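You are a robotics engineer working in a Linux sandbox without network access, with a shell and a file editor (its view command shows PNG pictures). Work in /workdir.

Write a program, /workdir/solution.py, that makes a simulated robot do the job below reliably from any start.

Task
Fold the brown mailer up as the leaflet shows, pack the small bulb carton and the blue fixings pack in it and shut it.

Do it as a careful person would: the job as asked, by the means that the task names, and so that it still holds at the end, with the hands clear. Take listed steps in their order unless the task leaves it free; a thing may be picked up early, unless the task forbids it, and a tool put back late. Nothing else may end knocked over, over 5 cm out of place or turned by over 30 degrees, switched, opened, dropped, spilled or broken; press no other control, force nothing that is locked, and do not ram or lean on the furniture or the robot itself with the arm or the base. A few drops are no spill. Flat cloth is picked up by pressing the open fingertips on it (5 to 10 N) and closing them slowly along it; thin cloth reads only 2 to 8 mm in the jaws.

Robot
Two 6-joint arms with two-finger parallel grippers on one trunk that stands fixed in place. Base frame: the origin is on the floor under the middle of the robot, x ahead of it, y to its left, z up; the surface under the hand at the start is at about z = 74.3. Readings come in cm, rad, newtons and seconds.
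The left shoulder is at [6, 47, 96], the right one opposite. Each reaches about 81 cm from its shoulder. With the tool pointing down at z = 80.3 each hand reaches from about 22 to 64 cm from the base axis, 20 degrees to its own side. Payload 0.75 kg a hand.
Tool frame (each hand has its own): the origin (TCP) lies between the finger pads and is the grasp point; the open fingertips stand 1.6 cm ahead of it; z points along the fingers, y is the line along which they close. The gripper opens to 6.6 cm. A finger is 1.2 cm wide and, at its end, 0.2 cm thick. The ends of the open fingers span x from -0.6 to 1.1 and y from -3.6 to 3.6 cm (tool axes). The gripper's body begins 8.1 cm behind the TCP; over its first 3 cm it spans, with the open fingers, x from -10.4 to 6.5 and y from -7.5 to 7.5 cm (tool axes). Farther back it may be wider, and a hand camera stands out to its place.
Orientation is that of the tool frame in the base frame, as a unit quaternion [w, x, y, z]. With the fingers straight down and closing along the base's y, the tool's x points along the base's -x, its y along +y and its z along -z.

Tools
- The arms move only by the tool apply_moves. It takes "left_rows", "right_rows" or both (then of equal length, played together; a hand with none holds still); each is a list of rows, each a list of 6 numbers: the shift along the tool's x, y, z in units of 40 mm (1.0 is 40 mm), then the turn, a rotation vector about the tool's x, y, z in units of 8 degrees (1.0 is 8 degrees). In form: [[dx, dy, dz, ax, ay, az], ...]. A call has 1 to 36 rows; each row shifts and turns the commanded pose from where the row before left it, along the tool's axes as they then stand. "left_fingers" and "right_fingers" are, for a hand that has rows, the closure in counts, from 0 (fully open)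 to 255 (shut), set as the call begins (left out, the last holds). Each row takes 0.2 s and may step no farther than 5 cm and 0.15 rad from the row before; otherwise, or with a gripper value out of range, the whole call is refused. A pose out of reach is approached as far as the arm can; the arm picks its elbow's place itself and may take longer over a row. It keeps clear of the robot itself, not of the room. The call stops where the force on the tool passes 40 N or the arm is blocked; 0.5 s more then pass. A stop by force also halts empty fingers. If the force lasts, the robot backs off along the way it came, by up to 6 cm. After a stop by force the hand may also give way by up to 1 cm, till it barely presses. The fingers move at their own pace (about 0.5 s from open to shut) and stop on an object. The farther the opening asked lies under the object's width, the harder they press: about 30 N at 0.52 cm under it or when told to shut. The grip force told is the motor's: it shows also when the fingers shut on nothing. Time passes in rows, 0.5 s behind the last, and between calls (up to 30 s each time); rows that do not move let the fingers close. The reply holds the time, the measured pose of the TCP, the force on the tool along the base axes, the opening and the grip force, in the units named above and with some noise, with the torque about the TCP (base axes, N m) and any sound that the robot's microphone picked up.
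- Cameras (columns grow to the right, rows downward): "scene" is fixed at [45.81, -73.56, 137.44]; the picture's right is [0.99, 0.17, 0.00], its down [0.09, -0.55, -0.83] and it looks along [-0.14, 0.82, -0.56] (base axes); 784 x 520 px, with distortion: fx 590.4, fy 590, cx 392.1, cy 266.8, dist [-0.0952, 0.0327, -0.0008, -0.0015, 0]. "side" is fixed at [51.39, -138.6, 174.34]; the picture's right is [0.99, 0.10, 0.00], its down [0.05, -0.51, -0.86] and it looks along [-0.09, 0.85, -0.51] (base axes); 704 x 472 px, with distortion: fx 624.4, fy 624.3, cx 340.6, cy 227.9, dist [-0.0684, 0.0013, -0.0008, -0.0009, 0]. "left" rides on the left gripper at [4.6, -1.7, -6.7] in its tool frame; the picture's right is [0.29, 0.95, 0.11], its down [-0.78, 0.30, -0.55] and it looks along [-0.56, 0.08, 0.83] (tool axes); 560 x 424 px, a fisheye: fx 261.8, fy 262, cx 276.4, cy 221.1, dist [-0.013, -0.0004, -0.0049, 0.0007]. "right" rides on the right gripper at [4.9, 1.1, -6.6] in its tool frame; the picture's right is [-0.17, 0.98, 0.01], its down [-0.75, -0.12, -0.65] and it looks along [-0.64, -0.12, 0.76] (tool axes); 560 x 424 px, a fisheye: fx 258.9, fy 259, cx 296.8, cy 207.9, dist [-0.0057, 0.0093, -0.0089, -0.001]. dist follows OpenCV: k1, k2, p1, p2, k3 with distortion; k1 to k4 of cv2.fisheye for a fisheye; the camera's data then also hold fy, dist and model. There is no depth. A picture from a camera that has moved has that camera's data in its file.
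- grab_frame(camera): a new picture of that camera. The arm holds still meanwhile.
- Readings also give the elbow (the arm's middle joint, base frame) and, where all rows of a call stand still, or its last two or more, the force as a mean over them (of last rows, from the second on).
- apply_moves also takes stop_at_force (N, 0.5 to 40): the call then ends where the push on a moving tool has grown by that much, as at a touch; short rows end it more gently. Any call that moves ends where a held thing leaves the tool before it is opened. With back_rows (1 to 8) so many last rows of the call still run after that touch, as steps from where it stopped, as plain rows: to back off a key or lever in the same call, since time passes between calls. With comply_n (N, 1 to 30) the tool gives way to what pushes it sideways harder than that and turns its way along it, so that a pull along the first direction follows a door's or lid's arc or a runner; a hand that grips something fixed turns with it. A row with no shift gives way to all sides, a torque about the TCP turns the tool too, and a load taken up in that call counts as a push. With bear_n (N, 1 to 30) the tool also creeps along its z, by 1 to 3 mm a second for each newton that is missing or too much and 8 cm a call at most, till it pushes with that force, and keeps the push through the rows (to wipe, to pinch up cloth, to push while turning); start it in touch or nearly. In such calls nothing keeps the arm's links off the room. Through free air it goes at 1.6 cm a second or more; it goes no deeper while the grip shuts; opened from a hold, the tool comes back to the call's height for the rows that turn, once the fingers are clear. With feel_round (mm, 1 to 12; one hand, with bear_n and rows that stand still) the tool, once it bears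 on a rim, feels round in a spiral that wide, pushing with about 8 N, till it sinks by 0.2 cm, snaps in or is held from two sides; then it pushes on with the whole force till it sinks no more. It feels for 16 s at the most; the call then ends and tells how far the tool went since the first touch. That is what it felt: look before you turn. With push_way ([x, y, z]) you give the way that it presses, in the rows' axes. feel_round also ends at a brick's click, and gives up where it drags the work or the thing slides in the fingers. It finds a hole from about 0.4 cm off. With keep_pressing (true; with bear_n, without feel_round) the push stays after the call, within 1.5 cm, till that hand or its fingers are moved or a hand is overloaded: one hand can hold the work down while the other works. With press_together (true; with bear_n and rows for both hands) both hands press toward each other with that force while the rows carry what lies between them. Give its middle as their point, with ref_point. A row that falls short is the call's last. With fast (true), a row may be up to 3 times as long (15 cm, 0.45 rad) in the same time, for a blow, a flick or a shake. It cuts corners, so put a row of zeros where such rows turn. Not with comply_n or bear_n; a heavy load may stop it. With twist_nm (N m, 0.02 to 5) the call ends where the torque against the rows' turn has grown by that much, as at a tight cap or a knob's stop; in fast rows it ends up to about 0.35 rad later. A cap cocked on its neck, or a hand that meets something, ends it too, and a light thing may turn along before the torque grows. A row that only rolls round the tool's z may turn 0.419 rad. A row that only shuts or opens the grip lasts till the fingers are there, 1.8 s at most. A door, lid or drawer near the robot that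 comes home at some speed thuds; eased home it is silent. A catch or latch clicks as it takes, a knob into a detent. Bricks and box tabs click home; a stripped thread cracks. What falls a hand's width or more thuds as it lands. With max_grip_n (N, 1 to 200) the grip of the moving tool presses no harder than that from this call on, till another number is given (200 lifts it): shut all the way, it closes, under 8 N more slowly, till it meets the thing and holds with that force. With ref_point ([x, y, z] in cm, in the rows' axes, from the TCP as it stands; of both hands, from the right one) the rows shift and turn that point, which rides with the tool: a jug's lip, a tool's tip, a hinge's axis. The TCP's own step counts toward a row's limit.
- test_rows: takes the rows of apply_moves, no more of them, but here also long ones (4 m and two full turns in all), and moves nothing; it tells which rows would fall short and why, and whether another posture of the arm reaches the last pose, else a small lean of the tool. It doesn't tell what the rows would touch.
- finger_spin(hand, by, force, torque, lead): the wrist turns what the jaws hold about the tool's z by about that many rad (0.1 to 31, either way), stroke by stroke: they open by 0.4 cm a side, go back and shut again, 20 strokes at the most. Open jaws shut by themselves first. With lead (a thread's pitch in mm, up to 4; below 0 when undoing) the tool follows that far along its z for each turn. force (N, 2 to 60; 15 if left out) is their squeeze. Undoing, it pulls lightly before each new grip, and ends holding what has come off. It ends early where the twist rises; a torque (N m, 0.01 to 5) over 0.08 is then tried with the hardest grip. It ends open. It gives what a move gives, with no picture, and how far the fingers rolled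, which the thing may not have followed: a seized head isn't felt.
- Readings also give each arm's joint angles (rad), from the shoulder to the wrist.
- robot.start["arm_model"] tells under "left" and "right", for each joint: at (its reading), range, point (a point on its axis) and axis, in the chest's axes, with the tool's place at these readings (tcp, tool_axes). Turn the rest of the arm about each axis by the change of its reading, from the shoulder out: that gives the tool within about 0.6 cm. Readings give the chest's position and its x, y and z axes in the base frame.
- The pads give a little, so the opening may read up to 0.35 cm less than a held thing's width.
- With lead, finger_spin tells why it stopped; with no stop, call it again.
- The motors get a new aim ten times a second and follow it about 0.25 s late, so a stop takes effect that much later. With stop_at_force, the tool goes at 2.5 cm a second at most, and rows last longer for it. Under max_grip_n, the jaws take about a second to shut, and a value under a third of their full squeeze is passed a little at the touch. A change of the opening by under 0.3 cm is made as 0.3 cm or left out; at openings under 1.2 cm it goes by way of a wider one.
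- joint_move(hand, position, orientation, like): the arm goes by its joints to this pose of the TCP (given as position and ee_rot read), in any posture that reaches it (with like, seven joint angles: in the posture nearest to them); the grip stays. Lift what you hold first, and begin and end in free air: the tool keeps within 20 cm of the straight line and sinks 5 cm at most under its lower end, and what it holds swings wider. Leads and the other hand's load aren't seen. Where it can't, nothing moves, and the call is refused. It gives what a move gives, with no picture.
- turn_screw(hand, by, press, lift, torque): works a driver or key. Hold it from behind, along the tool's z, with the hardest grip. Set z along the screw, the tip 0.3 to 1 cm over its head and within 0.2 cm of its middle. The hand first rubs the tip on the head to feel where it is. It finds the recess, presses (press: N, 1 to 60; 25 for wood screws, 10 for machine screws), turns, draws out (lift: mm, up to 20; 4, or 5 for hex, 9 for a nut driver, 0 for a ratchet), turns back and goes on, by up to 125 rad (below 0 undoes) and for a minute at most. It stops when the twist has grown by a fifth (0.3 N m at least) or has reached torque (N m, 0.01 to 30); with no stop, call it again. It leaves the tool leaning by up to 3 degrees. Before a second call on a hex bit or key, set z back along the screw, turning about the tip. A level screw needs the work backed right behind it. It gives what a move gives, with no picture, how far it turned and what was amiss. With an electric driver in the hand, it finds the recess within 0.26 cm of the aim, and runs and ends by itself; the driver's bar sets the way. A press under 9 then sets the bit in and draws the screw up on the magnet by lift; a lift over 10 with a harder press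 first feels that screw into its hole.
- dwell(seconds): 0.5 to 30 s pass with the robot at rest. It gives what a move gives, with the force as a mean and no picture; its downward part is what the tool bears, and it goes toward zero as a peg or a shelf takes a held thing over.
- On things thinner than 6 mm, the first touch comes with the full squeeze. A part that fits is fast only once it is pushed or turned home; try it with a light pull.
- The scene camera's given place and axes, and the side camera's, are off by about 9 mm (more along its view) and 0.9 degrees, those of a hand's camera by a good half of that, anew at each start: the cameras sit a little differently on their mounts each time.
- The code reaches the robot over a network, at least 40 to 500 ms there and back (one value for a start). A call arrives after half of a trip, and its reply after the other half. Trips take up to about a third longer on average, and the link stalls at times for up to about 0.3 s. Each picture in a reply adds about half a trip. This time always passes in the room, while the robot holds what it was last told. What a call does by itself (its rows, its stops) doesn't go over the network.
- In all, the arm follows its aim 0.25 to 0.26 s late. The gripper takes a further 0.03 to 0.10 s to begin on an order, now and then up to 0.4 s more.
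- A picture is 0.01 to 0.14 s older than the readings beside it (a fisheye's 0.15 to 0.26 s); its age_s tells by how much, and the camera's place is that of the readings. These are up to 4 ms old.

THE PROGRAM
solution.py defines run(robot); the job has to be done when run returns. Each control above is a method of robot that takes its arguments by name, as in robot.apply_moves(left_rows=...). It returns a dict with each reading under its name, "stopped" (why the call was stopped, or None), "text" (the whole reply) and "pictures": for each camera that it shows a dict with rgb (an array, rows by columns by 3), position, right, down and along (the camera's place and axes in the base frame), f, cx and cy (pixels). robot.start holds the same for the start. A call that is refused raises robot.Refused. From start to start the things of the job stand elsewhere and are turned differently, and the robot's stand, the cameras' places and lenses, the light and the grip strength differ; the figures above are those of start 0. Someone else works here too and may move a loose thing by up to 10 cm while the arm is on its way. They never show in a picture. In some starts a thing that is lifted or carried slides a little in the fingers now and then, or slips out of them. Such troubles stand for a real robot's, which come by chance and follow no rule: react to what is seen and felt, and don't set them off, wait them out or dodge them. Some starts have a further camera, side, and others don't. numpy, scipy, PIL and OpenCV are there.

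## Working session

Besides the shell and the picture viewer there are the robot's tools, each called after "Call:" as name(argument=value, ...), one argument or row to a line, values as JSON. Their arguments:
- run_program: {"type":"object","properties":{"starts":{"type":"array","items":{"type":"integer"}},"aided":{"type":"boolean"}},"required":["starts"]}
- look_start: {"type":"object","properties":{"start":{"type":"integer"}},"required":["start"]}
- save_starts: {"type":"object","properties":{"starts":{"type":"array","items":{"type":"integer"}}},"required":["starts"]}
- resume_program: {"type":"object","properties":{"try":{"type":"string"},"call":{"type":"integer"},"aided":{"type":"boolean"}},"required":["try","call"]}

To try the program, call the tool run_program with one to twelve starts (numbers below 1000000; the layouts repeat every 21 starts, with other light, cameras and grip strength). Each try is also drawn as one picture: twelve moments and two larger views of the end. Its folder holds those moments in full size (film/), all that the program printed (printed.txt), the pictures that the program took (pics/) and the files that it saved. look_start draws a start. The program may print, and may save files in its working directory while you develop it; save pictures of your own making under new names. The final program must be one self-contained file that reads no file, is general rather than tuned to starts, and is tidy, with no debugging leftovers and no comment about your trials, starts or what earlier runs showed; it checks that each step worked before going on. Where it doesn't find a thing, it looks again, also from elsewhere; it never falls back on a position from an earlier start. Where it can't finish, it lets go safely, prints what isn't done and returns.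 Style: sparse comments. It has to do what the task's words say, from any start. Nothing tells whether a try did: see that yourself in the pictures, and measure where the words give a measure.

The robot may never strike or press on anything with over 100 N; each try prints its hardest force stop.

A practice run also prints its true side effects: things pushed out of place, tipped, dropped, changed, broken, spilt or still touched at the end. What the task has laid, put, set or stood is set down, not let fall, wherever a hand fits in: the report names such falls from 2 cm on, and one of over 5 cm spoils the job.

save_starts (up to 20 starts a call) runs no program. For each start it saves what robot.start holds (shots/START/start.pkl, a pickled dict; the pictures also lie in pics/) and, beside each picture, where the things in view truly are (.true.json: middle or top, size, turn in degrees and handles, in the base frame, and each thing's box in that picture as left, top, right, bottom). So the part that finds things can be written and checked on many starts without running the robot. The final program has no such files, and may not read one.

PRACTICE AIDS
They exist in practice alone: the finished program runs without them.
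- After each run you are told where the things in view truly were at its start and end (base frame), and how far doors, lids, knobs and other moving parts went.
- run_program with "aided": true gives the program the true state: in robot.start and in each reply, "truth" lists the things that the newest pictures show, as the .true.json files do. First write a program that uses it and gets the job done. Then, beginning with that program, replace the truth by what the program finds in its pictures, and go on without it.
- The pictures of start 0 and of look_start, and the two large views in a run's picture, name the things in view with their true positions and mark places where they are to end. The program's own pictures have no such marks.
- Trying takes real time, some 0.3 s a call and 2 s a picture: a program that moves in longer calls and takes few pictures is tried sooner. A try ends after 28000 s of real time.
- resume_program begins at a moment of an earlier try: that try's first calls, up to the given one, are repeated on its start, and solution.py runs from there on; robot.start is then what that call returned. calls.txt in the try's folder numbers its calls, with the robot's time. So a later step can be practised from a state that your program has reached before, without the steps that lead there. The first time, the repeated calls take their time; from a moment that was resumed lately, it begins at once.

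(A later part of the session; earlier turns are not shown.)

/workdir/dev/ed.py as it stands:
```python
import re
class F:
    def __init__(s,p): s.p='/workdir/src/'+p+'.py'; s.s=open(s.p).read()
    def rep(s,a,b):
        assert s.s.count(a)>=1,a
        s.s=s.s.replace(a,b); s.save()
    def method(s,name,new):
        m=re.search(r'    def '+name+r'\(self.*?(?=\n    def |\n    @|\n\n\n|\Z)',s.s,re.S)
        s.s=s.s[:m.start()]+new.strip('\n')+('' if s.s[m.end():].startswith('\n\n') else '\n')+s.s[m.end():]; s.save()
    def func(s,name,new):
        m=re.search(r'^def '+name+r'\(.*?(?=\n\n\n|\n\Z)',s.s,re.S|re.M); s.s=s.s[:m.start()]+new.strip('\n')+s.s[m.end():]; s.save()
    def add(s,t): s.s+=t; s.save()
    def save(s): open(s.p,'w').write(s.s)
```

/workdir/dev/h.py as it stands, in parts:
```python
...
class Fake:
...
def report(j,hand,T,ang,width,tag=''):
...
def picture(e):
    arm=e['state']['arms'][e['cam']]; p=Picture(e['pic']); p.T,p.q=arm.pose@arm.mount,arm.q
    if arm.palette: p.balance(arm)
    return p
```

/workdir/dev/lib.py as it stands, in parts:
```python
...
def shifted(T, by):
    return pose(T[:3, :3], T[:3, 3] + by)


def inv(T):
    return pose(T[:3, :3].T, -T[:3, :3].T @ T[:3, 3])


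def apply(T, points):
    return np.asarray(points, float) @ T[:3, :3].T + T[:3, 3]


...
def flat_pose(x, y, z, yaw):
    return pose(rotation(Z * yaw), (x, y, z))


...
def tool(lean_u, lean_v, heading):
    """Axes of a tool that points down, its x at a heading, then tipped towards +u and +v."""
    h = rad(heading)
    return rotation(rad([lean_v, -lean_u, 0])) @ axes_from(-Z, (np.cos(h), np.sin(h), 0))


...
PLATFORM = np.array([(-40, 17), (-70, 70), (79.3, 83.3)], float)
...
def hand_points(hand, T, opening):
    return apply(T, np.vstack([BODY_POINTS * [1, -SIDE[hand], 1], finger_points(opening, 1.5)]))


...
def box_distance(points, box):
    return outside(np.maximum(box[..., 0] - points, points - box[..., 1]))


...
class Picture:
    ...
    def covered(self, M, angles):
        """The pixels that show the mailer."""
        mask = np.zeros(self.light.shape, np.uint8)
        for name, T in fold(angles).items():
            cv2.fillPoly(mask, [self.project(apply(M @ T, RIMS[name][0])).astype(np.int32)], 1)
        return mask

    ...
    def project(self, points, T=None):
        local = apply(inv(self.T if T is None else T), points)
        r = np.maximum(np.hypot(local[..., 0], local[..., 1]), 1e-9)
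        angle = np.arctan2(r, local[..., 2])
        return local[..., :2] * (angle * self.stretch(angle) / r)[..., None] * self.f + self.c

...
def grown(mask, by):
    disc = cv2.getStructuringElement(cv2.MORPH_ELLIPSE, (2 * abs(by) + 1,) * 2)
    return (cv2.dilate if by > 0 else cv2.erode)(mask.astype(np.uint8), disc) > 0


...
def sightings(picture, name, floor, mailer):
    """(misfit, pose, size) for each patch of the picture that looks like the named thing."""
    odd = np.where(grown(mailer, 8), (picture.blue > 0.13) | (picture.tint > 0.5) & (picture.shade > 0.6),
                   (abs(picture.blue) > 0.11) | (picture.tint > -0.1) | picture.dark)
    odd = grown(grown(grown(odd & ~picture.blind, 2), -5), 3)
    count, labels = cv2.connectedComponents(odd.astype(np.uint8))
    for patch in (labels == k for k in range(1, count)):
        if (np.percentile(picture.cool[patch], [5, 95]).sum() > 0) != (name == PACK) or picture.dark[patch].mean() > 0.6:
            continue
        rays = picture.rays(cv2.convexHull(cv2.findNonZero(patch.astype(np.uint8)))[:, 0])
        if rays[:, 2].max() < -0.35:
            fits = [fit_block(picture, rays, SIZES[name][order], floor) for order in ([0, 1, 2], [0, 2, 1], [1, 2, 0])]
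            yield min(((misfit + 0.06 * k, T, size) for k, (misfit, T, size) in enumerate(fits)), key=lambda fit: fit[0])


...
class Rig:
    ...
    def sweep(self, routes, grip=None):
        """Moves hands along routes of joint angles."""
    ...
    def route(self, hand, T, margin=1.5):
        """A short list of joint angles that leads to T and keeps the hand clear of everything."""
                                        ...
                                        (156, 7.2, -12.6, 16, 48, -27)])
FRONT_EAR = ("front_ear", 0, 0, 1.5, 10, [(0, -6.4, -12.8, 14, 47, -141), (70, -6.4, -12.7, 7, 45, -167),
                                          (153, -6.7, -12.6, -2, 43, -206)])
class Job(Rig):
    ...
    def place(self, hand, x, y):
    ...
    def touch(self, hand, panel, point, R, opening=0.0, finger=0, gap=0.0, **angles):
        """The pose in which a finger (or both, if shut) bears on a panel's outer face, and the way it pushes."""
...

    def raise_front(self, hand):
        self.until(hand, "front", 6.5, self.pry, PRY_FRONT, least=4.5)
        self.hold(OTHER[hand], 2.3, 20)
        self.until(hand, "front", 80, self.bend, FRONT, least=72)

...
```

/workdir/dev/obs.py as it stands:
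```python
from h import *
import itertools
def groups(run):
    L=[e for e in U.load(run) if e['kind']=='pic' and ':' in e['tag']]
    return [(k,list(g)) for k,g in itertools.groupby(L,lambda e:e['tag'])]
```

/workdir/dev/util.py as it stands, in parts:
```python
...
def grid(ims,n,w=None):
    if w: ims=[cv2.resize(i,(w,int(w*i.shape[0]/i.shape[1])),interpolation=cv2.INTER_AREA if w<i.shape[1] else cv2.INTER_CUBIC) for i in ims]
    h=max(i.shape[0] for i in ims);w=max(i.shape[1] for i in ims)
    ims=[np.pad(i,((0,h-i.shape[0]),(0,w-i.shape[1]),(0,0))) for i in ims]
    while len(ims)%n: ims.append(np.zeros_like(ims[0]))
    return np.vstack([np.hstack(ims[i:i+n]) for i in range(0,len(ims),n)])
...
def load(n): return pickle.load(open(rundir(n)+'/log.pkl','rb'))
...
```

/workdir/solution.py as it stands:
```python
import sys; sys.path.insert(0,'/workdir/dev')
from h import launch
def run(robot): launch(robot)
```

Call:
run_program(
  starts=[9,3,4,7],
  aided=true,
)

```text
start 9: the program ran to its end; ended at 1500 s after 657 calls; force stops 0; side effects: none; picture: runs/058_start9/film.png
truly, at the start (base frame, cm): brown mailer middle [26.9, 7.7, 73.3], turned -122.0 degrees; small bulb carton middle [32.7, -26.1, 74.8], turned -56.0 degrees; brown mailer inside top [27.2, 7.4, 73.5], turned -122.0 degrees; blue fixings pack middle [25.6, 40.4, 74.1], turned -38.0 degrees; brown mailer right lid wing middle [35.4, -9.9, 73.3], turned to 0.0 degrees (shut 90.0, open 0.0); brown mailer right back ear middle [27.8, -6.3, 73.3], turned to 0.0 degrees (shut 90.0, open 0.0); brown mailer lid middle [40.8, -1.1, 73.3], turned to -0.0 degrees (shut 90.0, open 0.0); brown mailer back wall middle [33.9, 3.2, 73.3], turned to -0.0 degrees (shut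 90.0, open 0.0); brown mailer tuck flap middle [47.4, -5.3, 73.3], turned to -0.0 degrees (shut 90.0, open 0.0); brown mailer right outer wall middle [20.4, -2.7, 73.3], turned to -0.0 degrees (shut 90.0, open 0.0); brown mailer right wall top middle [18.7, -5.4, 73.3], turned to 0.0 degrees (shut 90.0, open 0.0); brown mailer right inner wall middle [17.0, -8.1, 73.3], turned to 0.0 degrees (shut 90.0, open 0.0); brown mailer left lid wing middle [46.4, 7.6, 73.3], turned to 0.0 degrees (shut 90.0, open 0.0); brown mailer left back ear middle [39.9, 12.9, 73.3], turned to 0.0 degrees (shut 90.0, open 0.0); amber bulb middle [47.8, 56.6, 76.2], turned -93.0 degrees; brown mailer left inner wall middle [36.9, 23.4, 73.3], turned to 0.0 degrees (shut 90.0, open 0.0)
truly, at the end (base frame, cm): brown mailer middle [34.9, 0.2, 73.3], turned -85.0 degrees; small bulb carton middle [35.7, -3.6, 75.1], turned -177.0 degrees; brown mailer inside top [35.2, 0.2, 73.5], turned -85.0 degrees; blue fixings pack middle [35.2, 4.0, 74.4], turned -177.0 degrees; brown mailer right wall top middle [35.6, -8.8, 79.2], turned to 81.1 degrees (shut 90.0, open 0.0); brown mailer left wall top middle [34.1, 9.2, 79.2], turned to 84.0 degrees (shut 90.0, open 0.0); brown mailer right outer wall middle [35.6, -9.1, 76.2], turned to 89.6 degrees (shut 90.0, open 0.0); brown mailer right inner wall middle [35.6, -8.4, 76.4], turned to 98.2 degrees (shut 90.0, open 0.0); brown mailer right back ear middle [38.5, -8.5, 76.0], turned to 89.5 degrees (shut 90.0, open 0.0); brown mailer right lid wing middle [35.6, -7.8, 76.8], turned to 95.8 degrees (shut 90.0, open 0.0); brown mailer left back ear middle [37.1, 9.4, 76.0], turned to 89.5 degrees (shut 90.0, open 0.0); brown mailer left outer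 wall middle [34.1, 9.5, 76.2], turned to 89.5 degrees (shut 90.0, open 0.0); brown mailer left inner wall middle [34.1, 8.8, 76.3], turned to 95.3 degrees (shut 90.0, open 0.0); brown mailer left lid wing middle [34.3, 8.3, 76.8], turned to 93.0 degrees (shut 90.0, open 0.0); brown mailer left front ear middle [31.1, 8.9, 76.1], turned to 89.5 degrees (shut 90.0, open 0.0); brown mailer lid middle [34.9, 0.2, 78.9], turned to 91.2 degrees (shut 90.0, open 0.0)
truly, parts that move: brown mailer right lid wing turns from 90 (shut) to 0 (open) degrees: 0 at the start, 0 to 166.4 on the way, 95.8 at the end; brown mailer right back ear turns from 90 (shut) to 0 (open) degrees: 0 at the start, -36.9 to 150.9 on the way, 89.5 at the end; brown mailer lid turns from 90 (shut) to 0 (open) degrees: -0 at the start, -2.2 to 91.3 on the way, 91.2 at the end; brown mailer back wall turns from 90 (shut) to 0 (open) degrees: -0 at the start, -0.1 to 141.6 on the way, 91.2 at the end; brown mailer tuck flap turns from 90 (shut) to 0 (open) degrees: -0 at the start, -1.2 to 113.4 on the way, 88.3 at the end; brown mailer right outer wall turns from 90 (shut) to 0 (open) degrees: -0 at the start, -0.1 to 90.5 on the way, 89.6 at the end; brown mailer right wall top turns from 90 (shut) to 0 (open) degrees: 0 at the start, -0.2 to 99.3 on the way, 81.1 at the end; brown mailer right inner wall turns from 90 (shut) to 0 (open) degrees: 0 at the start, 0 to 107.2 on the way, 98.2 at the end

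start 3: the program ran to its end; ended at 1235 s after 637 calls; force stops 0; side effects: none; picture: runs/058_start3/film.png
truly, at the start (base frame, cm): brown mailer middle [31.9, -2.1, 75.1], turned -72.0 degrees; small bulb carton middle [31.9, -45.7, 76.6], turned -97.0 degrees; brown mailer inside top [32.3, -2.0, 75.3], turned -72.0 degrees; blue fixings pack middle [35.9, 19.9, 76.0], turned -127.0 degrees; brown mailer left back ear middle [36.1, 11.2, 75.1], turned to 0.0 degrees (shut 90.0, open 0.0); brown mailer right inner wall middle [37.7, -19.9, 75.1], turned to 0.0 degrees (shut 90.0, open 0.0); brown mailer left outer wall middle [28.1, 9.5, 75.1], turned to -0.0 degrees (shut 90.0, open 0.0); brown mailer back wall middle [39.8, 0.5, 75.1], turned to -0.0 degrees (shut 90.0, open 0.0); brown mailer left wall top middle [27.1, 12.6, 75.1], turned to 0.0 degrees (shut 90.0, open 0.0); brown mailer left lid wing middle [44.4, 12.8, 75.1], turned to 0.0 degrees (shut 90.0, open 0.0); brown mailer left inner wall middle [26.1, 15.6, 75.1], turned to 0.0 degrees (shut 90.0, open 0.0); brown mailer right wall top middle [36.7, -16.8, 75.1], turned to 0.0 degrees (shut 90.0, open 0.0); brown mailer left front ear middle [20.6, 6.1, 75.1], turned to -0.0 degrees (shut 90.0, open 0.0); brown mailer lid middle [47.5, 3.0, 75.1], turned to -0.0 degrees (shut 90.0, open 0.0); brown mailer front wall middle [24.1, -4.7, 75.1], turned to 0.0 degrees (shut 90.0, open 0.0); brown mailer right outer wall middle [35.7, -13.8, 75.1], turned to -0.0 degrees (shut 90.0, open 0.0)
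truly, at the end (base frame, cm): brown mailer middle [34.2, 0.1, 75.1], turned -84.0 degrees; small bulb carton middle [35.3, -4.1, 76.9], turned 5.0 degrees; brown mailer inside top [34.5, 0.2, 75.3], turned -84.0 degrees; blue fixings pack middle [34.9, 4.0, 76.3], turned 4.0 degrees; brown mailer right wall top middle [35.1, -8.8, 81.0], turned to 79.3 degrees (shut 90.0, open 0.0); brown mailer left wall top middle [33.2, 9.1, 81.0], turned to 85.4 degrees (shut 90.0, open 0.0); brown mailer right outer wall middle [35.1, -9.2, 78.1], turned to 89.6 degrees (shut 90.0, open 0.0); brown mailer right inner wall middle [35.0, -8.5, 78.2], turned to 99.8 degrees (shut 90.0, open 0.0); brown mailer right lid wing middle [35.0, -7.8, 78.6], turned to 96.1 degrees (shut 90.0, open 0.0); brown mailer right back ear middle [38.0, -8.5, 77.9], turned to 89.5 degrees (shut 90.0, open 0.0); brown mailer left back ear middle [36.2, 9.4, 77.9], turned to 89.5 degrees (shut 90.0, open 0.0); brown mailer left outer wall middle [33.2, 9.4, 78.1], turned to 89.5 degrees (shut 90.0, open 0.0); brown mailer left inner wall middle [33.3, 8.7, 78.1], turned to 93.8 degrees (shut 90.0, open 0.0); brown mailer left lid wing middle [33.4, 8.2, 78.6], turned to 93.8 degrees (shut 90.0, open 0.0); brown mailer left front ear middle [30.2, 8.8, 77.9], turned to 89.5 degrees (shut 90.0, open 0.0); brown mailer lid middle [34.2, 0.1, 80.7], turned to 91.3 degrees (shut 90.0, open 0.0)
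truly, parts that move: brown mailer left back ear turns from 90 (shut) to 0 (open) degrees: 0 at the start, -29.1 to 152.8 on the way, 89.5 at the end; brown mailer right inner wall turns from 90 (shut) to 0 (open) degrees: 0 at the start, 0 to 109.9 on the way, 99.8 at the end; brown mailer left outer wall turns from 90 (shut) to 0 (open) degrees: -0 at the start, -0.1 to 90.5 on the way, 89.5 at the end; brown mailer back wall turns from 90 (shut) to 0 (open) degrees: -0 at the start, -0 to 142.2 on the way, 91.2 at the end; brown mailer left wall top turns from 90 (shut) to 0 (open) degrees: 0 at the start, -0.1 to 98.9 on the way, 85.4 at the end; brown mailer left lid wing turns from 90 (shut) to 0 (open) degrees: 0 at the start, 0 to 164.1 on the way, 93.8 at the end; brown mailer left inner wall turns from 90 (shut) to 0 (open) degrees: 0 at the start, 0 to 106.8 on the way, 93.8 at the end; brown mailer right wall top turns from 90 (shut) to 0 (open) degrees: 0 at the start, -0.1 to 79.3 on the way, 79.3 at the end

start 4: the program ran to its end; ended at 1339 s after 653 calls; force stops 0; side effects: none; picture: runs/058_start4/film.png
truly, at the start (base frame, cm): brown mailer middle [33.4, 5.5, 73.5], turned -104.0 degrees; small bulb carton middle [32.8, -30.3, 75.0], turned -64.0 degrees; brown mailer inside top [33.8, 5.4, 73.7], turned -104.0 degrees; blue fixings pack middle [26.9, 36.2, 74.3], turned -59.0 degrees; brown mailer right back ear middle [38.5, -7.5, 73.5], turned to 0.0 degrees (shut 90.0, open 0.0); brown mailer right outer wall middle [30.4, -6.3, 73.5], turned to -0.0 degrees (shut 90.0, open 0.0); brown mailer right wall top middle [29.6, -9.5, 73.5], turned to 0.0 degrees (shut 90.0, open 0.0); brown mailer right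 inner wall middle [28.8, -12.6, 73.5], turned to 0.0 degrees (shut 90.0, open 0.0); brown mailer right lid wing middle [46.8, -8.6, 73.5], turned to 0.0 degrees (shut 90.0, open 0.0); brown mailer back wall middle [41.4, 3.5, 73.5], turned to -0.0 degrees (shut 90.0, open 0.0); brown mailer right front ear middle [22.7, -3.5, 73.5], turned to -0.0 degrees (shut 90.0, open 0.0); brown mailer lid middle [49.3, 1.5, 73.5], turned to -0.0 degrees (shut 90.0, open 0.0); brown mailer front wall middle [25.4, 7.6, 73.5], turned to 0.0 degrees (shut 90.0, open 0.0); brown mailer tuck flap middle [56.9, -0.5, 73.5], turned to -0.0 degrees (shut 90.0, open 0.0); brown mailer left back ear middle [44.1, 14.5, 73.5], turned to 0.0 degrees (shut 90.0, open 0.0); brown mailer left front ear middle [28.3, 18.5, 73.5], turned to -0.0 degrees (shut 90.0, open 0.0)
truly, at the end (base frame, cm): brown mailer middle [36.6, 0.7, 73.5], turned -85.0 degrees; small bulb carton middle [37.7, -3.6, 75.3], turned -174.0 degrees; brown mailer inside top [37.0, 0.8, 73.7], turned -85.0 degrees; blue fixings pack middle [36.8, 4.5, 74.6], turned -177.0 degrees; brown mailer right wall top middle [37.4, -8.3, 79.4], turned to 80.8 degrees (shut 90.0, open 0.0); brown mailer left wall top middle [35.8, 9.7, 79.4], turned to 84.3 degrees (shut 90.0, open 0.0); brown mailer right outer wall middle [37.4, -8.6, 76.5], turned to 89.6 degrees (shut 90.0, open 0.0); brown mailer right inner wall middle [37.4, -7.9, 76.6], turned to 98.4 degrees (shut 90.0, open 0.0); brown mailer right back ear middle [40.4, -8.0, 76.2], turned to 89.5 degrees (shut 90.0, open 0.0); brown mailer right lid wing middle [37.4, -7.2, 77.0], turned to 95.7 degrees (shut 90.0, open 0.0); brown mailer left back ear middle [38.8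, 10.0, 76.2], turned to 89.5 degrees (shut 90.0, open 0.0); brown mailer left outer wall middle [35.8, 10.0, 76.5], turned to 89.5 degrees (shut 90.0, open 0.0); brown mailer right front ear middle [34.4, -8.5, 76.3], turned to 89.5 degrees (shut 90.0, open 0.0); brown mailer left inner wall middle [35.8, 9.3, 76.5], turned to 94.9 degrees (shut 90.0, open 0.0); brown mailer left lid wing middle [36.0, 8.8, 77.0], turned to 93.7 degrees (shut 90.0, open 0.0); brown mailer left front ear middle [32.8, 9.4, 76.3], turned to 89.5 degrees (shut 90.0, open 0.0)
truly, parts that move: brown mailer right back ear turns from 90 (shut) to 0 (open) degrees: 0 at the start, -27.8 to 154 on the way, 89.5 at the end; brown mailer right outer wall turns from 90 (shut) to 0 (open) degrees: -0 at the start, -0.1 to 90.5 on the way, 89.6 at the end; brown mailer right wall top turns from 90 (shut) to 0 (open) degrees: 0 at the start, 0 to 98.9 on the way, 80.8 at the end; brown mailer right inner wall turns from 90 (shut) to 0 (open) degrees: 0 at the start, 0 to 107.2 on the way, 98.4 at the end; brown mailer right lid wing turns from 90 (shut) to 0 (open) degrees: 0 at the start, 0 to 165.9 on the way, 95.7 at the end; brown mailer back wall turns from 90 (shut) to 0 (open) degrees: -0 at the start, -0.1 to 147.9 on the way, 91.1 at the end; brown mailer right front ear turns from 90 (shut) to 0 (open) degrees: -0 at the start, -60.1 to 159.7 on the way, 89.5 at the end; brown mailer lid turns from 90 (shut) to 0 (open) degrees: -0 at the start, -2.4 to 91.5 on the way, 91.5 at the end

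start 7: the program ran to its end; ended at 622 s after 321 calls; force stops 0; side effects: none; picture: runs/058_start7/film.png
truly, at the start (base frame, cm): brown mailer middle [37.5, 1.9, 74.7], turned -97.0 degrees; small bulb carton middle [43.1, -37.7, 76.2], turned -83.0 degrees; brown mailer inside top [37.9, 1.8, 74.9], turned -97.0 degrees; blue fixings pack middle [31.7, 23.7, 75.5], turned -77.0 degrees; brown mailer right inner wall middle [35.4, -16.7, 74.7], turned to 0.0 degrees (shut 90.0, open 0.0); brown mailer right wall top middle [35.8, -13.5, 74.7], turned to 0.0 degrees (shut 90.0, open 0.0); brown mailer right outer wall middle [36.2, -10.3, 74.7], turned to -0.0 degrees (shut 90.0, open 0.0); brown mailer left front ear middle [30.7, 14.1, 74.7], turned to -0.0 degrees (shut 90.0, open 0.0); brown mailer right back ear middle [44.4, -10.3, 74.7], turned to 0.0 degrees (shut 90.0, open 0.0); brown mailer left outer wall middle [38.9, 14.0, 74.7], turned to -0.0 degrees (shut 90.0, open 0.0); brown mailer left wall top middle [39.3, 17.3, 74.7], turned to 0.0 degrees (shut 90.0, open 0.0); brown mailer left inner wall middle [39.7, 20.4, 74.7], turned to 0.0 degrees (shut 90.0, open 0.0); brown mailer right front ear middle [28.1, -8.5, 74.7], turned to -0.0 degrees (shut 90.0, open 0.0); brown mailer front wall middle [29.3, 2.8, 74.7], turned to 0.0 degrees (shut 90.0, open 0.0); brown mailer left back ear middle [46.9, 12.2, 74.7], turned to 0.0 degrees (shut 90.0, open 0.0); brown mailer right lid wing middle [52.8, -10.3, 74.7], turned to 0.0 degrees (shut 90.0, open 0.0)
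truly, at the end (base frame, cm): brown mailer middle [37.2, 0.4, 74.8], turned -89.0 degrees; small bulb carton middle [43.1, -37.7, 76.2], turned -83.0 degrees; brown mailer inside top [37.6, 0.4, 74.9], turned -89.0 degrees; blue fixings pack middle [28.7, 32.6, 75.5], turned -76.0 degrees; brown mailer left inner wall middle [36.9, 19.0, 75.4], turned to 11.7 degrees (shut 90.0, open 0.0); brown mailer left wall top middle [37.0, 15.9, 74.8], turned to 0.9 degrees (shut 90.0, open 0.0); brown mailer left outer wall middle [37.0, 12.7, 74.8], turned to -0.0 degrees (shut 90.0, open 0.0); brown mailer left back ear middle [43.3, 11.9, 77.4], turned to -5.2 degrees (shut 90.0, open 0.0); brown mailer left front ear middle [30.5, 11.3, 77.6], turned to -33.6 degrees (shut 90.0, open 0.0); brown mailer left lid wing middle [45.2, 10.8, 85.5], turned to 1.4 degrees (shut 90.0, open 0.0); brown mailer back wall middle [43.3, 0.5, 77.6], turned to 75.0 degrees (shut 90.0, open 0.0); brown mailer front wall middle [32.0, 0.4, 77.6], turned to 93.7 degrees (shut 90.0, open 0.0); brown mailer lid middle [45.4, 0.5, 85.4], turned to 0.2 degrees (shut 90.0, open 0.0); brown mailer right lid wing middle [45.5, -9.8, 85.5], turned to 1.3 degrees (shut 90.0, open 0.0); brown mailer tuck flap middle [47.4, 0.5, 92.9], turned to -0.0 degrees (shut 90.0, open 0.0); brown mailer right inner wall middle [37.4, -18.2, 75.3], turned to 11.5 degrees (shut 90.0, open 0.0)
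truly, parts that move: brown mailer right inner wall turns from 90 (shut) to 0 (open) degrees: 0 at the start, 0 to 29 on the way, 11.5 at the end; brown mailer right wall top turns from 90 (shut) to 0 (open) degrees: 0 at the start, -0.1 to 0.6 on the way, 0.5 at the end; brown mailer right outer wall turns from 90 (shut) to 0 (open) degrees: -0 at the start, -0.1 to 3.8 on the way, -0 at the end; brown mailer left front ear turns from 90 (shut) to 0 (open) degrees: -0 at the start, -63.8 to 0.7 on the way, -33.6 at the end; brown mailer right back ear turns from 90 (shut) to 0 (open) degrees: 0 at the start, -27.8 to 153.9 on the way, 91.8 at the end; brown mailer left outer wall turns from 90 (shut) to 0 (open) degrees: -0 at the start, -0.1 to 0.2 on the way, -0 at the end; brown mailer left wall top turns from 90 (shut) to 0 (open) degrees: 0 at the start, -0.1 to 1.3 on the way, 0.9 at the end; brown mailer left inner wall turns from 90 (shut) to 0 (open) degrees: 0 at the start, 0 to 28.5 on the way, 11.7 at the end
```

```bash
cd /workdir && dev/o
```

```text
== runs/058_start3
cal True [ 0.3 -0.2 0. ]|36 rton33,-46|36 pack36,20|38 pack36,20|48 pack28,33|55 make_room|76 place|94 pry li13|114 pry ri12|133 pry lbe14|163 lift_back B43|183 bend B89|207 place moved -1.6,0.9,-0|228 place|247 pry F13|268 bend F87|291 place|309 bend rbe91|322 bend rfe91|335 fold_sides|348 bend lbe95/91|361 bend lfe95|374 bend B89|389 raise_side lo40|! 404 [lock_side] click, click|413 lock_side lo89 lt70/80|426 fold_sides|439 raise_side ro41|! 451 [lock_side] left|! 455 [lock_side] click, click|464 lock_side li100/95 ro90|477 fold_sides|479 rton33,-46|495 rton37,-4 err [-1.5 0.3 -0.6]|503 pack|505 pack28,33|519 pack37,4 err [-0.1 -0.1 -0.5]|526 pack lt78/85|545 fold_tuck T55|! 562 [swing_wing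] left|576 fold_wing rw96|605 fold_wing lw94|637 shut_lid moved -1.3,-0.3,7 L86/91|The mailer is folded, packed and shut.
== runs/058_start4
cal True [-0.2 0.1 -0.1]|36 rton32,-31|36 pack27,36|38 rton38,-33|40 rton38,-33 MISSED|64 rton38,-33|75 rton28,-31|82 make_room|103 place|123 pry li10|143 pry ri11|163 pry lbe14|192 lift_back B43|213 bend B89|237 place|256 pry F13|279 bend F91/93|302 place|321 bend rbe93|336 bend rfe97|349 fold_sides|362 bend lbe95|376 bend lfe95|390 bend B88|404 raise_side lo39|! 419 [lock_side] click, click|428 lock_side lo89 lt69/80|441 fold_sides|456 raise_side ro40|! 471 [lock_side] click, click|480 lock_side ro87/90 rt70/81|492 fold_sides li100/95|494 rton28,-31|511 rton37,-4|518 pack|520 pack27,36|536 pack37,4|543 pack|562 fold_tuck T53|592 fold_wing rw95|619 fold_wing lw93 lt77/84|653 shut_lid moved -1.2,-0.3,6 L86/92|The mailer is folded, packed and shut.
== runs/058_start7
cal True [-0.2 0.4 -0. ]|36 rton43,-37|36 pack32,24|38 pack32,24|50 pack29,33|57 make_room|78 place|98 pry li11|117 pry ri13|136 pry lbe14|166 lift_back B43|186 bend B89|210 place|228 pry F13|249 bend F91/94|272 place|290 bend rbe91|! 292 [travel] right hand OOR: row 16 (row 16: the arm would meet the robots body; short by 0.5 cm and 0.017 rad)|299 until rfe-35|! 301 [travel] right hand OOR: row 16 (row 16: the arm would meet the robots body; short by 0.9 cm and 0.035 rad)|308 until rfe-35|! 310 [travel] right hand OOR: row 16 (row 16: the arm would meet the robots body; short by 0.5 cm and 0.017 rad)|317 until rfe-35|Stopped: the right front ear panel does not stay folded. Not done: folding the side walls, packing the bulb carton, packing the fixings pack, shutting the lid.
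== runs/058_start9
cal True [0.7 0.2 0.1]|36 rton33,-26|36 pack26,41|38 rton33,-26|49 rton28,-29|56 make_room|77 place moved -1.3,0.2,-7|98 place|118 pry li12|138 pry ri12|158 pry lbe14|187 lift_back B44|208 bend moved -1.3,0.4,5 B84|224 bend B90|248 place|267 pry F13/11|287 bend F93|310 place|329 bend rbe93/90|343 bend rfe95/92|356 fold_sides|369 bend lbe95/92|383 bend lfe93|396 bend B91|409 raise_side lo40|! 421 [lock_side] left|! 425 [lock_side] click, click|435 lock_side lo90|449 fold_sides|464 raise_side ro41|! 479 [lock_side] click, click|488 lock_side ro88 rt70/81|500 fold_sides|502 rton28,-29|518 rton37,-3|525 pack lt79/84 li100/95|527 pack26,41|543 pack37,4|550 pack|569 fold_tuck T56|599 fold_wing rw93/96|626 fold_wing lw93|657 shut_lid moved -1.3,-0.5,4 L86/91|The mailer is folded, packed and shut.
```

```bash
cd /workdir/dev; python - <<'E'
from h import *
import re
for run in '58.3','58.4','58.7','58.9':
    print(run,[(e['n'],round(e['ang']['front']),round(e['ang']['left front ear'])) for e in U.load(run) if 'raise_front' in e['where'] and 'bend' in e['where'] and e['ang']['front']>80][:6])
for run,n in ('58.7',292),('57.13',328):
    e=[e for e in U.load(run) if e['n']==n][0]; a=e['state']['arms']['right']; P=hand_points('right',a.goal,0); d=box_distance(P,PLATFORM); print(run,d.min(),P[d.argmin()],apply(inv(a.goal),P[d.argmin()]),e['state']['M'][:3,3])
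j=Job(Fake(0)); j.M=flat_pose(36.6,1,74.9,0); j.angles.update(front=85,back=78); j.angles['right back ear']=90
for first in 0,-15,-35:
  for att in (14,47,-141),(7,47,-141),(7,47,-130),(0,47,-130),(10,40,-120),(0,40,-110):
    T=j.touch('right','front_ear',(-6.4,-12.8),tool(*att),0,0,1.0,front_ear=first)[0]
    report(j,'right',T,{**j.angles,'right front ear':first},0,f"{first} {att} {box_distance(hand_points('right',shifted(T,-3*T[:3,2]),0),PLATFORM).min():.1f}")
E
python v_it.py 2>/dev/null; cat t_in.py
```

```text
58.3 [(258, 141, -8), (259, 144, -14), (260, 145, -19), (261, 147, -22), (262, 149, -30), (263, 89, -14)]
58.4 [(270, 142, -10), (271, 146, -18), (272, 148, -26), (273, 157, -60), (274, 93, -31), (275, 93, -31)]
58.7 [(240, 143, -11), (241, 147, -20), (242, 149, -27), (243, 158, -64), (244, 94, -34), (245, 94, -34)]
58.9 [(278, 142, -9), (279, 146, -19), (280, 149, -27), (281, 158, -62), (282, 94, -33), (283, 94, -33)]
58.7 0.24875962295291032 [ 17.25 -19.88  82.5 ] [  6.24   3.2  -10.9 ] [36.85  0.83 74.5 ]
57.13 1.0791876023103626 [ 18.08 -19.72  79.45] [  6.24   3.2  -10.9 ] [35.82  0.36 73.63]
0 (14, 47, -141) 2.6 q345 2.5 0.64 -2.4 room 0.36 hands 31.3 plat 3.2 tab 1.6/0.7 xmax 36 body ri 3.9 fing 
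0 (7, 47, -141) 3.6 q345 2.2 0.62 -2.1 room 0.41 hands 31.2 plat 3.9 tab 2.2/0.7 xmax 38 body ri 3.6 fing 
0 (7, 47, -130) 4.0 q345 2.2 0.62 -2.3 room 0.41 hands 30.2 plat 4.2 tab 1.8/0.6 xmax 36 body ri 3.8 fing 
0 (0, 47, -130) 5.2 q345 1.9 0.64 -2.0 room 0.44 hands 30.1 plat 5.2 tab 2.1/0.6 xmax 38 body ri 3.3 fing rfe 0.7
0 (10, 40, -120) 3.4 q345 2.3 0.43 -2.4 room 0.23 hands 28.2 plat 3.1 tab 2.7/0.7 xmax 36 body ri 5.5 fing rfe 0.8
0 (0, 40, -110) 4.5 q345 1.8 0.49 -2.1 room 0.29 hands 27.8 plat 3.7 tab 2.9/0.6 xmax 36 body ri 5.2 fing rfe 0.6
-15 (14, 47, -141) 1.3 q345 2.6 0.64 -2.4 room 0.29 hands 30.7 plat 1.9 tab 1.5/0.5 xmax 35 body ri 3.6 fing rfe 0.7
-15 (7, 47, -141) 2.3 q345 2.3 0.61 -2.1 room 0.40 hands 30.5 plat 2.6 tab 2.0/0.5 xmax 36 body ri 3.1 fing rfe 0.6
-15 (7, 47, -130) 2.5 q345 2.3 0.61 -2.3 room 0.40 hands 29.6 plat 2.7 tab 1.7/0.5 xmax 35 body ri 3.3 fing rfe 0.6
-15 (0, 47, -130) 3.5 q345 2.0 0.63 -2.0 room 0.43 hands 29.3 plat 3.5 tab 2.0/0.5 xmax 36 body ri 2.7 fing rfe 0.5
-15 (10, 40, -120) 2.3 q345 2.4 0.42 -2.5 room 0.22 hands 27.7 plat 1.7 tab 2.5/0.5 xmax 34 body ri 5.2 fing rfe 0.7
-15 (0, 40, -110) 3.2 q345 1.9 0.47 -2.2 room 0.27 hands 27.1 plat 2.1 tab 2.7/0.5 xmax 35 body ri 5.1 fing rfe 0.7
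-35 (14, 47, -141) -0.5 q345 2.7 0.63 -2.4 room 0.17 hands 29.2 plat 0.1 tab 1.4/0.4 xmax 33 body ri 4.0 fing rfe 0.4
-35 (7, 47, -141) 0.0 q345 2.5 0.59 -2.2 room 0.39 hands 28.5 plat 0.3 tab 1.8/0.3 xmax 34 body ri 3.6 fing rfe 0.3
-35 (7, 47, -130) 0.3 q345 2.5 0.59 -2.3 room 0.39 hands 27.7 plat 0.6 tab 1.5/0.3 xmax 33 body ri 3.6 fing rfe 0.6
-35 (0, 47, -130) 1.0 q345 2.2 0.59 -2.1 room 0.39 hands 27.1 plat 1.0 tab 1.8/0.3 xmax 34 body ri 3.2 fing rfe 0.6
-35 (10, 40, -120) 1.1 q345 2.5 0.39 -2.5 room 0.19 hands 26.3 plat 0.3 tab 2.4/0.4 xmax 33 body rfe 5.0 fing rfe 0.7
-35 (0, 40, -110) 2.5 q345 1.9 0.44 -2.2 room 0.24 hands 25.7 plat 1.1 tab 2.6/0.4 xmax 34 body rfe 4.2 fing rfe 0.4
from t_fo import *
ims=[]
for run in sys.argv[1].split(','):
    L=U.load(run)
    for k,g in groups(run):
        if 'pack' not in k: continue
        close=[e for e in L if e['kind']=='pic' and e['n']<g[0]['n']][-1]
        for e in (close,g[1]):
            p=picture(e); M=e['G']@e['Mt']; cov=p.covered(M,e['ang'])
            for name in SIZES:
                t=e['items'][name]; c=apply(inv(e['Mt']),t['centre'])
                if abs(c[1])<9: print(run,k,e['n'],name[-4:],c.round(1),*[(round(float(f[0]),2),apply(inv(M),f[1][:3,3]).round(1)) for f in sightings(p,name,M[2,3]+CARD,cov) if np.linalg.norm(apply(inv(M),f[1][:3,3]))<9 and f[0]<1])
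            im=np.clip(p.rgb*1.3,0,255).astype(np.uint8)
            odd = (abs(p.blue) > 0.11) | (p.tint > np.where(grown(cov, 8), 0.55, -0.1)) | p.dark
            odd = grown(grown(grown(odd & ~p.blind, 2), -5), 3); im[odd&~grown(odd,-1)]=(255,0,255); ims.append(im)
U.save('a',U.grid(ims[:8],4,420))
```

```bash
cd /workdir/dev; python - <<'E'
from ed import F
f=F('50_job')
f.rep("(158, -10.2, 5.7, 40, 0, -90)","(150, -10.2, 5.7, 40, 0, -90)")
f.rep('''[(0, -6.4, -12.8, 14, 47, -141), (70, -6.4, -12.7, 7, 45, -167),
                                          (153, -6.7, -12.6, -2, 43, -206)])''','''[(-30, -6.4, -12.8, 0, 44, -122), (0, -6.4, -12.8, 7, 47, -138),
                                          (70, -6.4, -12.7, 7, 45, -167), (153, -6.7, -12.6, -2, 43, -206)])''')
f.rep('self.place("right", self.bench, 1)','self.place("right", 37.7, 1)')
f=F('40_rig')
f.rep('''        if not self.sweep({hand: self.route(hand, T)}):
''','''        if not self.sweep({hand: self.route(hand, T)}) and np.linalg.norm((arm.pose - T)[:3, 3]) > 1.5:
''')
E
./build; cat > v_it.py <<'E'
from t_fo import *
ims=[]
for a in sys.argv[1:]:
    run,n=a.split(':'); e=[e for e in U.load(run) if e['n']==int(n)][0]
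    p=picture(e); M=e['state']['M']; cov=p.covered(M,e['state']['angles']); im=np.clip(p.rgb*1.3,0,255).astype(np.uint8)
    odd=lib.odd_pixels(p,cov) if hasattr(lib,'odd_pixels') else grown(grown(grown(np.where(grown(cov, 8), (p.blue > 0.13) | (p.tint > 0.5) & (p.shade > 0.6), (abs(p.blue) > 0.11) | (p.tint > -0.1) | p.dark) & ~p.blind, 2), -5), 3)
    im[odd&~grown(odd,-1)]=(255,0,255)
    for name in SIZES:
        for f in sightings(p,name,M[2,3],cov):
            if f[0]<.8:
                print(a,name[-4:],round(f[0],2),f[1][:3,3],f[2],apply(e['G'],e['items'][name]['centre']))
                for q in p.project(apply(f[1],CORNERS*f[2])): cv2.circle(im,tuple(np.round(q).astype(int)),2,(255,255,0),-1)
    ims.append(im)
U.save('a',U.grid(ims,3,560))
E
python v_it.py 58.3:495 58.3:519 56.5:509 58.4:38 58.4:40 58.4:511
```

```text
58.3:495 rton 0.55 [39.5  -3.72 77.43] [2.   2.4  4.95] [36.82 -3.85 76.9 ]
58.3:495 rton 0.22 [35.36 -3.56 76.35] [5.42 3.17 2.79] [36.82 -3.85 76.9 ]
58.3:519 rton 0.35 [38.09 -4.14 76.28] [4.79 3.17 2.65] [36.62 -3.56 76.9 ]
58.3:519 pack 0.04 [36.65  3.95 75.84] [6.55 4.15 1.78] [36.75  4.05 76.3 ]
56.5:509 rton 0.61 [39.15 -3.92 75.94] [1.93 2.13 4.56] [36.74 -3.98 75.41]
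56.5:509 rton 0.32 [35.31 -3.35 74.87] [4.79 2.72 2.43] [36.74 -3.98 75.41]
56.5:509 rton 0.52 [ 15.7  -32.3   75.02] [6.13 2.71 2.72] [36.74 -3.98 75.41]
56.5:509 rton 0.42 [ 15.78 -26.6   74.93] [6.15 2.36 2.55] [36.74 -3.98 75.41]
58.4:38 rton 0.03 [ 37.5  -33.08  74.89] [7.34 3.22 3.24] [ 37.72 -33.34  74.92]
58.4:511 rton 0.1 [37.5  -3.47 74.86] [7.16 3.16 3.17] [37.36 -3.54 75.22]
```

View /workdir/tmp/a.png

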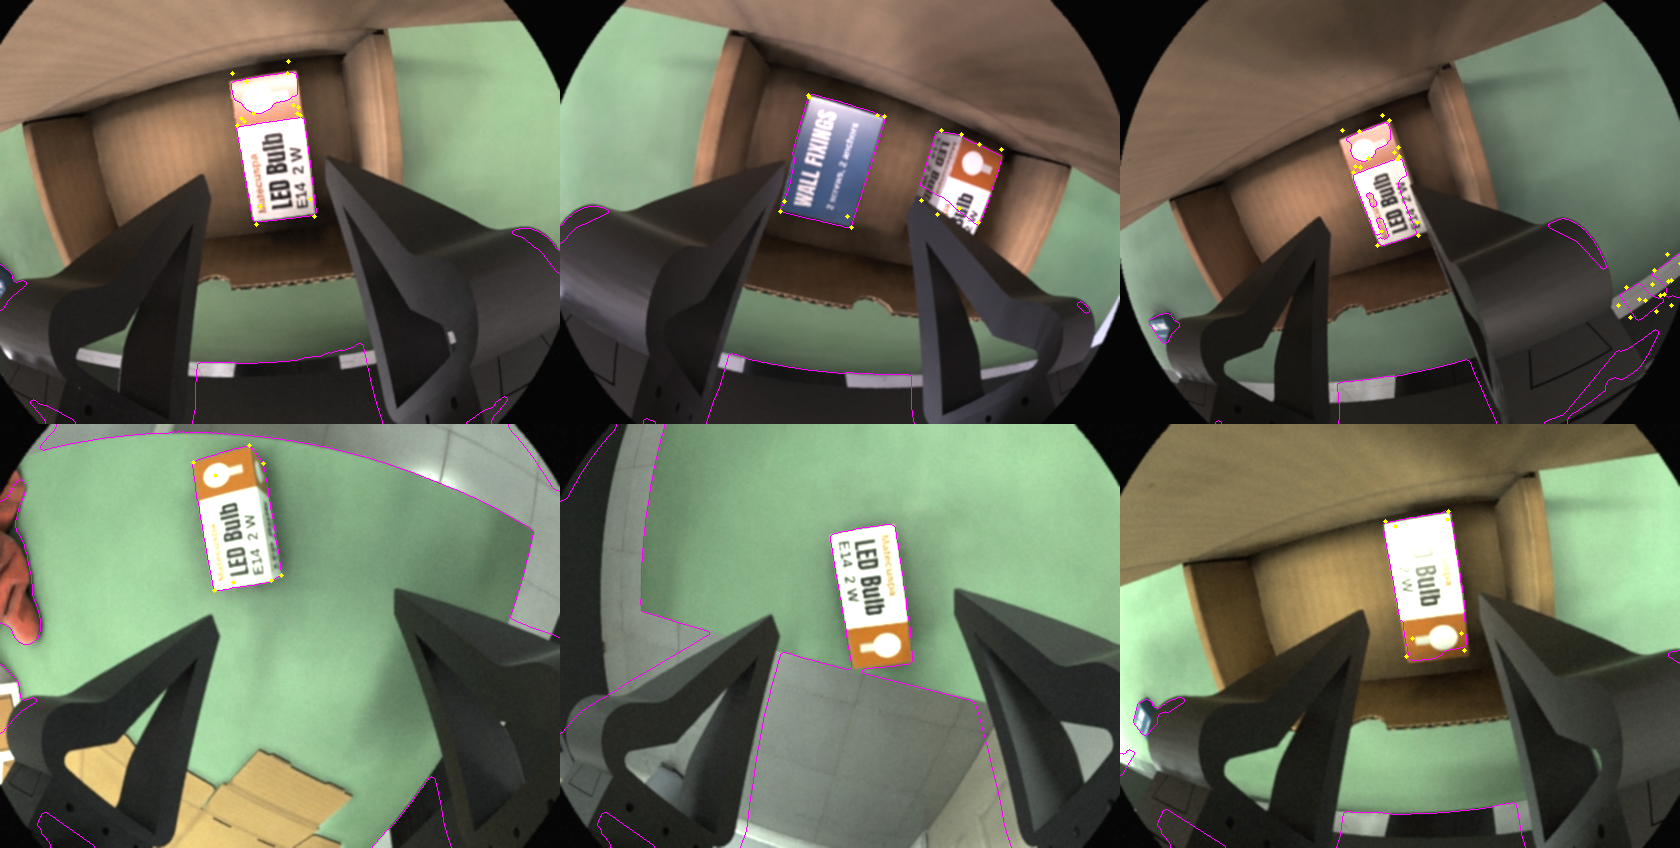

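```bash
cd /workdir/dev; python - <<'E'
from t_fo import *
for a,pts in (('58.3:495',[(285,108),(245,115),(375,130),(190,140),(100,30)]),('56.5:509',[(255,155),(230,158),(365,130),(170,190),(100,60)]),('58.4:511',[(395,130),(200,160)])):
    run,n=a.split(':'); e=[e for e in U.load(run) if e['n']==int(n)][0]; p=picture(e)
    print(a,[(round(float(p.shade[y,x]),2),round(float(p.tint[y,x]),2),round(float(p.blue[y,x]),2),int(p.light[y,x])) for x,y in pts])
E
```

```text
58.3:495 [(1.35, 0.4, 0.07, 194), (1.36, 0.41, 0.08, 196), (1.14, 0.27, 0.02, 165), (0.97, 0.3, -0.02, 140), (0.91, 0.21, 0.06, 131)]
56.5:509 [(1.5, 0.35, 0.11, 176), (1.58, 0.35, 0.12, 186), (0.68, -0.22, 0.0, 79), (1.17, 0.31, 0.02, 138), (0.74, 0.16, 0.02, 87)]
58.4:511 [(0.64, 0.28, 0.05, 104), (0.9, 0.28, -0.01, 146)]
```

```bash
cd /workdir/dev; python - <<'E'
from ed import F
f=F('33_items')
f.rep('''    odd = np.where(grown(mailer, 8), (picture.blue > 0.13) | (picture.tint > 0.5) & (picture.shade > 0.6),
''','''    orange = np.maximum(picture.tint - 0.25, 0) * (picture.shade > 0.6)
    odd = np.where(grown(mailer, 8), 2 * np.maximum(picture.blue, 0) + orange > 0.25,
''')
E
./build; cat > t_in2.py <<'E'
from t_fo import *
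for run in sys.argv[1].split(','):
    L=U.load(run); out=[]
    for e in L:
        if e['kind']=='pic' and e['where'][-1]=='handle' and 'pack' in e['where']:
            p=picture(e); M=e['state']['M']; cov=p.covered(M,e['state']['angles'])
            for name in SIZES:
                c=apply(e['G'],e['items'][name]['centre'])
                if abs(c[1]-M[1,3])<9 and (c[1]>M[1,3])==(e['cam']=='left'): out+=[name[-4:]]+[f"{f[0]:.2f} {(f[1][:3,3]-c).round(1)}" for f in sightings(p,name,M[2,3],cov) if f[0]<.4]
    print(run,*out)
E
python t_in2.py 56.1,56.5,57.2,57.11,57.13,58.3,58.4,58.9; ./full 7 | tail -4
```

```text
56.1 rton 0.10 [-0.1 -0.3 -0.3] pack 0.08 [-0.2 -0.1 -0.3]
56.5 rton 0.16 [-0.2  0.5 -0.3] pack 0.04 [-0.  -0.2 -0.2]
57.2 rton 0.08 [-0.1  0.2 -0.4] pack 0.08 [-0.1 -0.2 -0.4]
57.11 rton 0.04 [-0.1  0.1 -0.3] pack 0.05 [-0.2 -0.1 -0.3]
57.13 rton 0.05 [-0.1 -0.1 -0.3] pack 0.05 [-0.  -0.2 -0.3]
58.3 rton 0.04 [-0.2  0.3 -0.3] pack 0.04 [-0.1 -0.1 -0.5]
58.4 rton 0.11 [ 0.1  0.1 -0.4] pack 0.04 [-0.1 -0.2 -0.3]
58.9 rton 0.04 [-0.1  0.2 -0.3] pack 0.05 [-0.1 -0.1 -0.4]
   warn 166: {'ltable': 0.91} ['raise_back', 'until', 'bend', 'move']
   warn 167: {'ltable': 0.91} ['raise_walls', 'raise_back', 'until', 'bend']
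The mailer is folded, packed and shut. Not all four tabs were heard to click.
calls 694 time 1248
```

```bash
cd /workdir && dev/build && cp dev/lib.py solution.py && python -c "import solution" && wc solution.py && grep -n "open(\|truth\|pickle" solution.py
```

```text
 1675  9820 79160 solution.py
```

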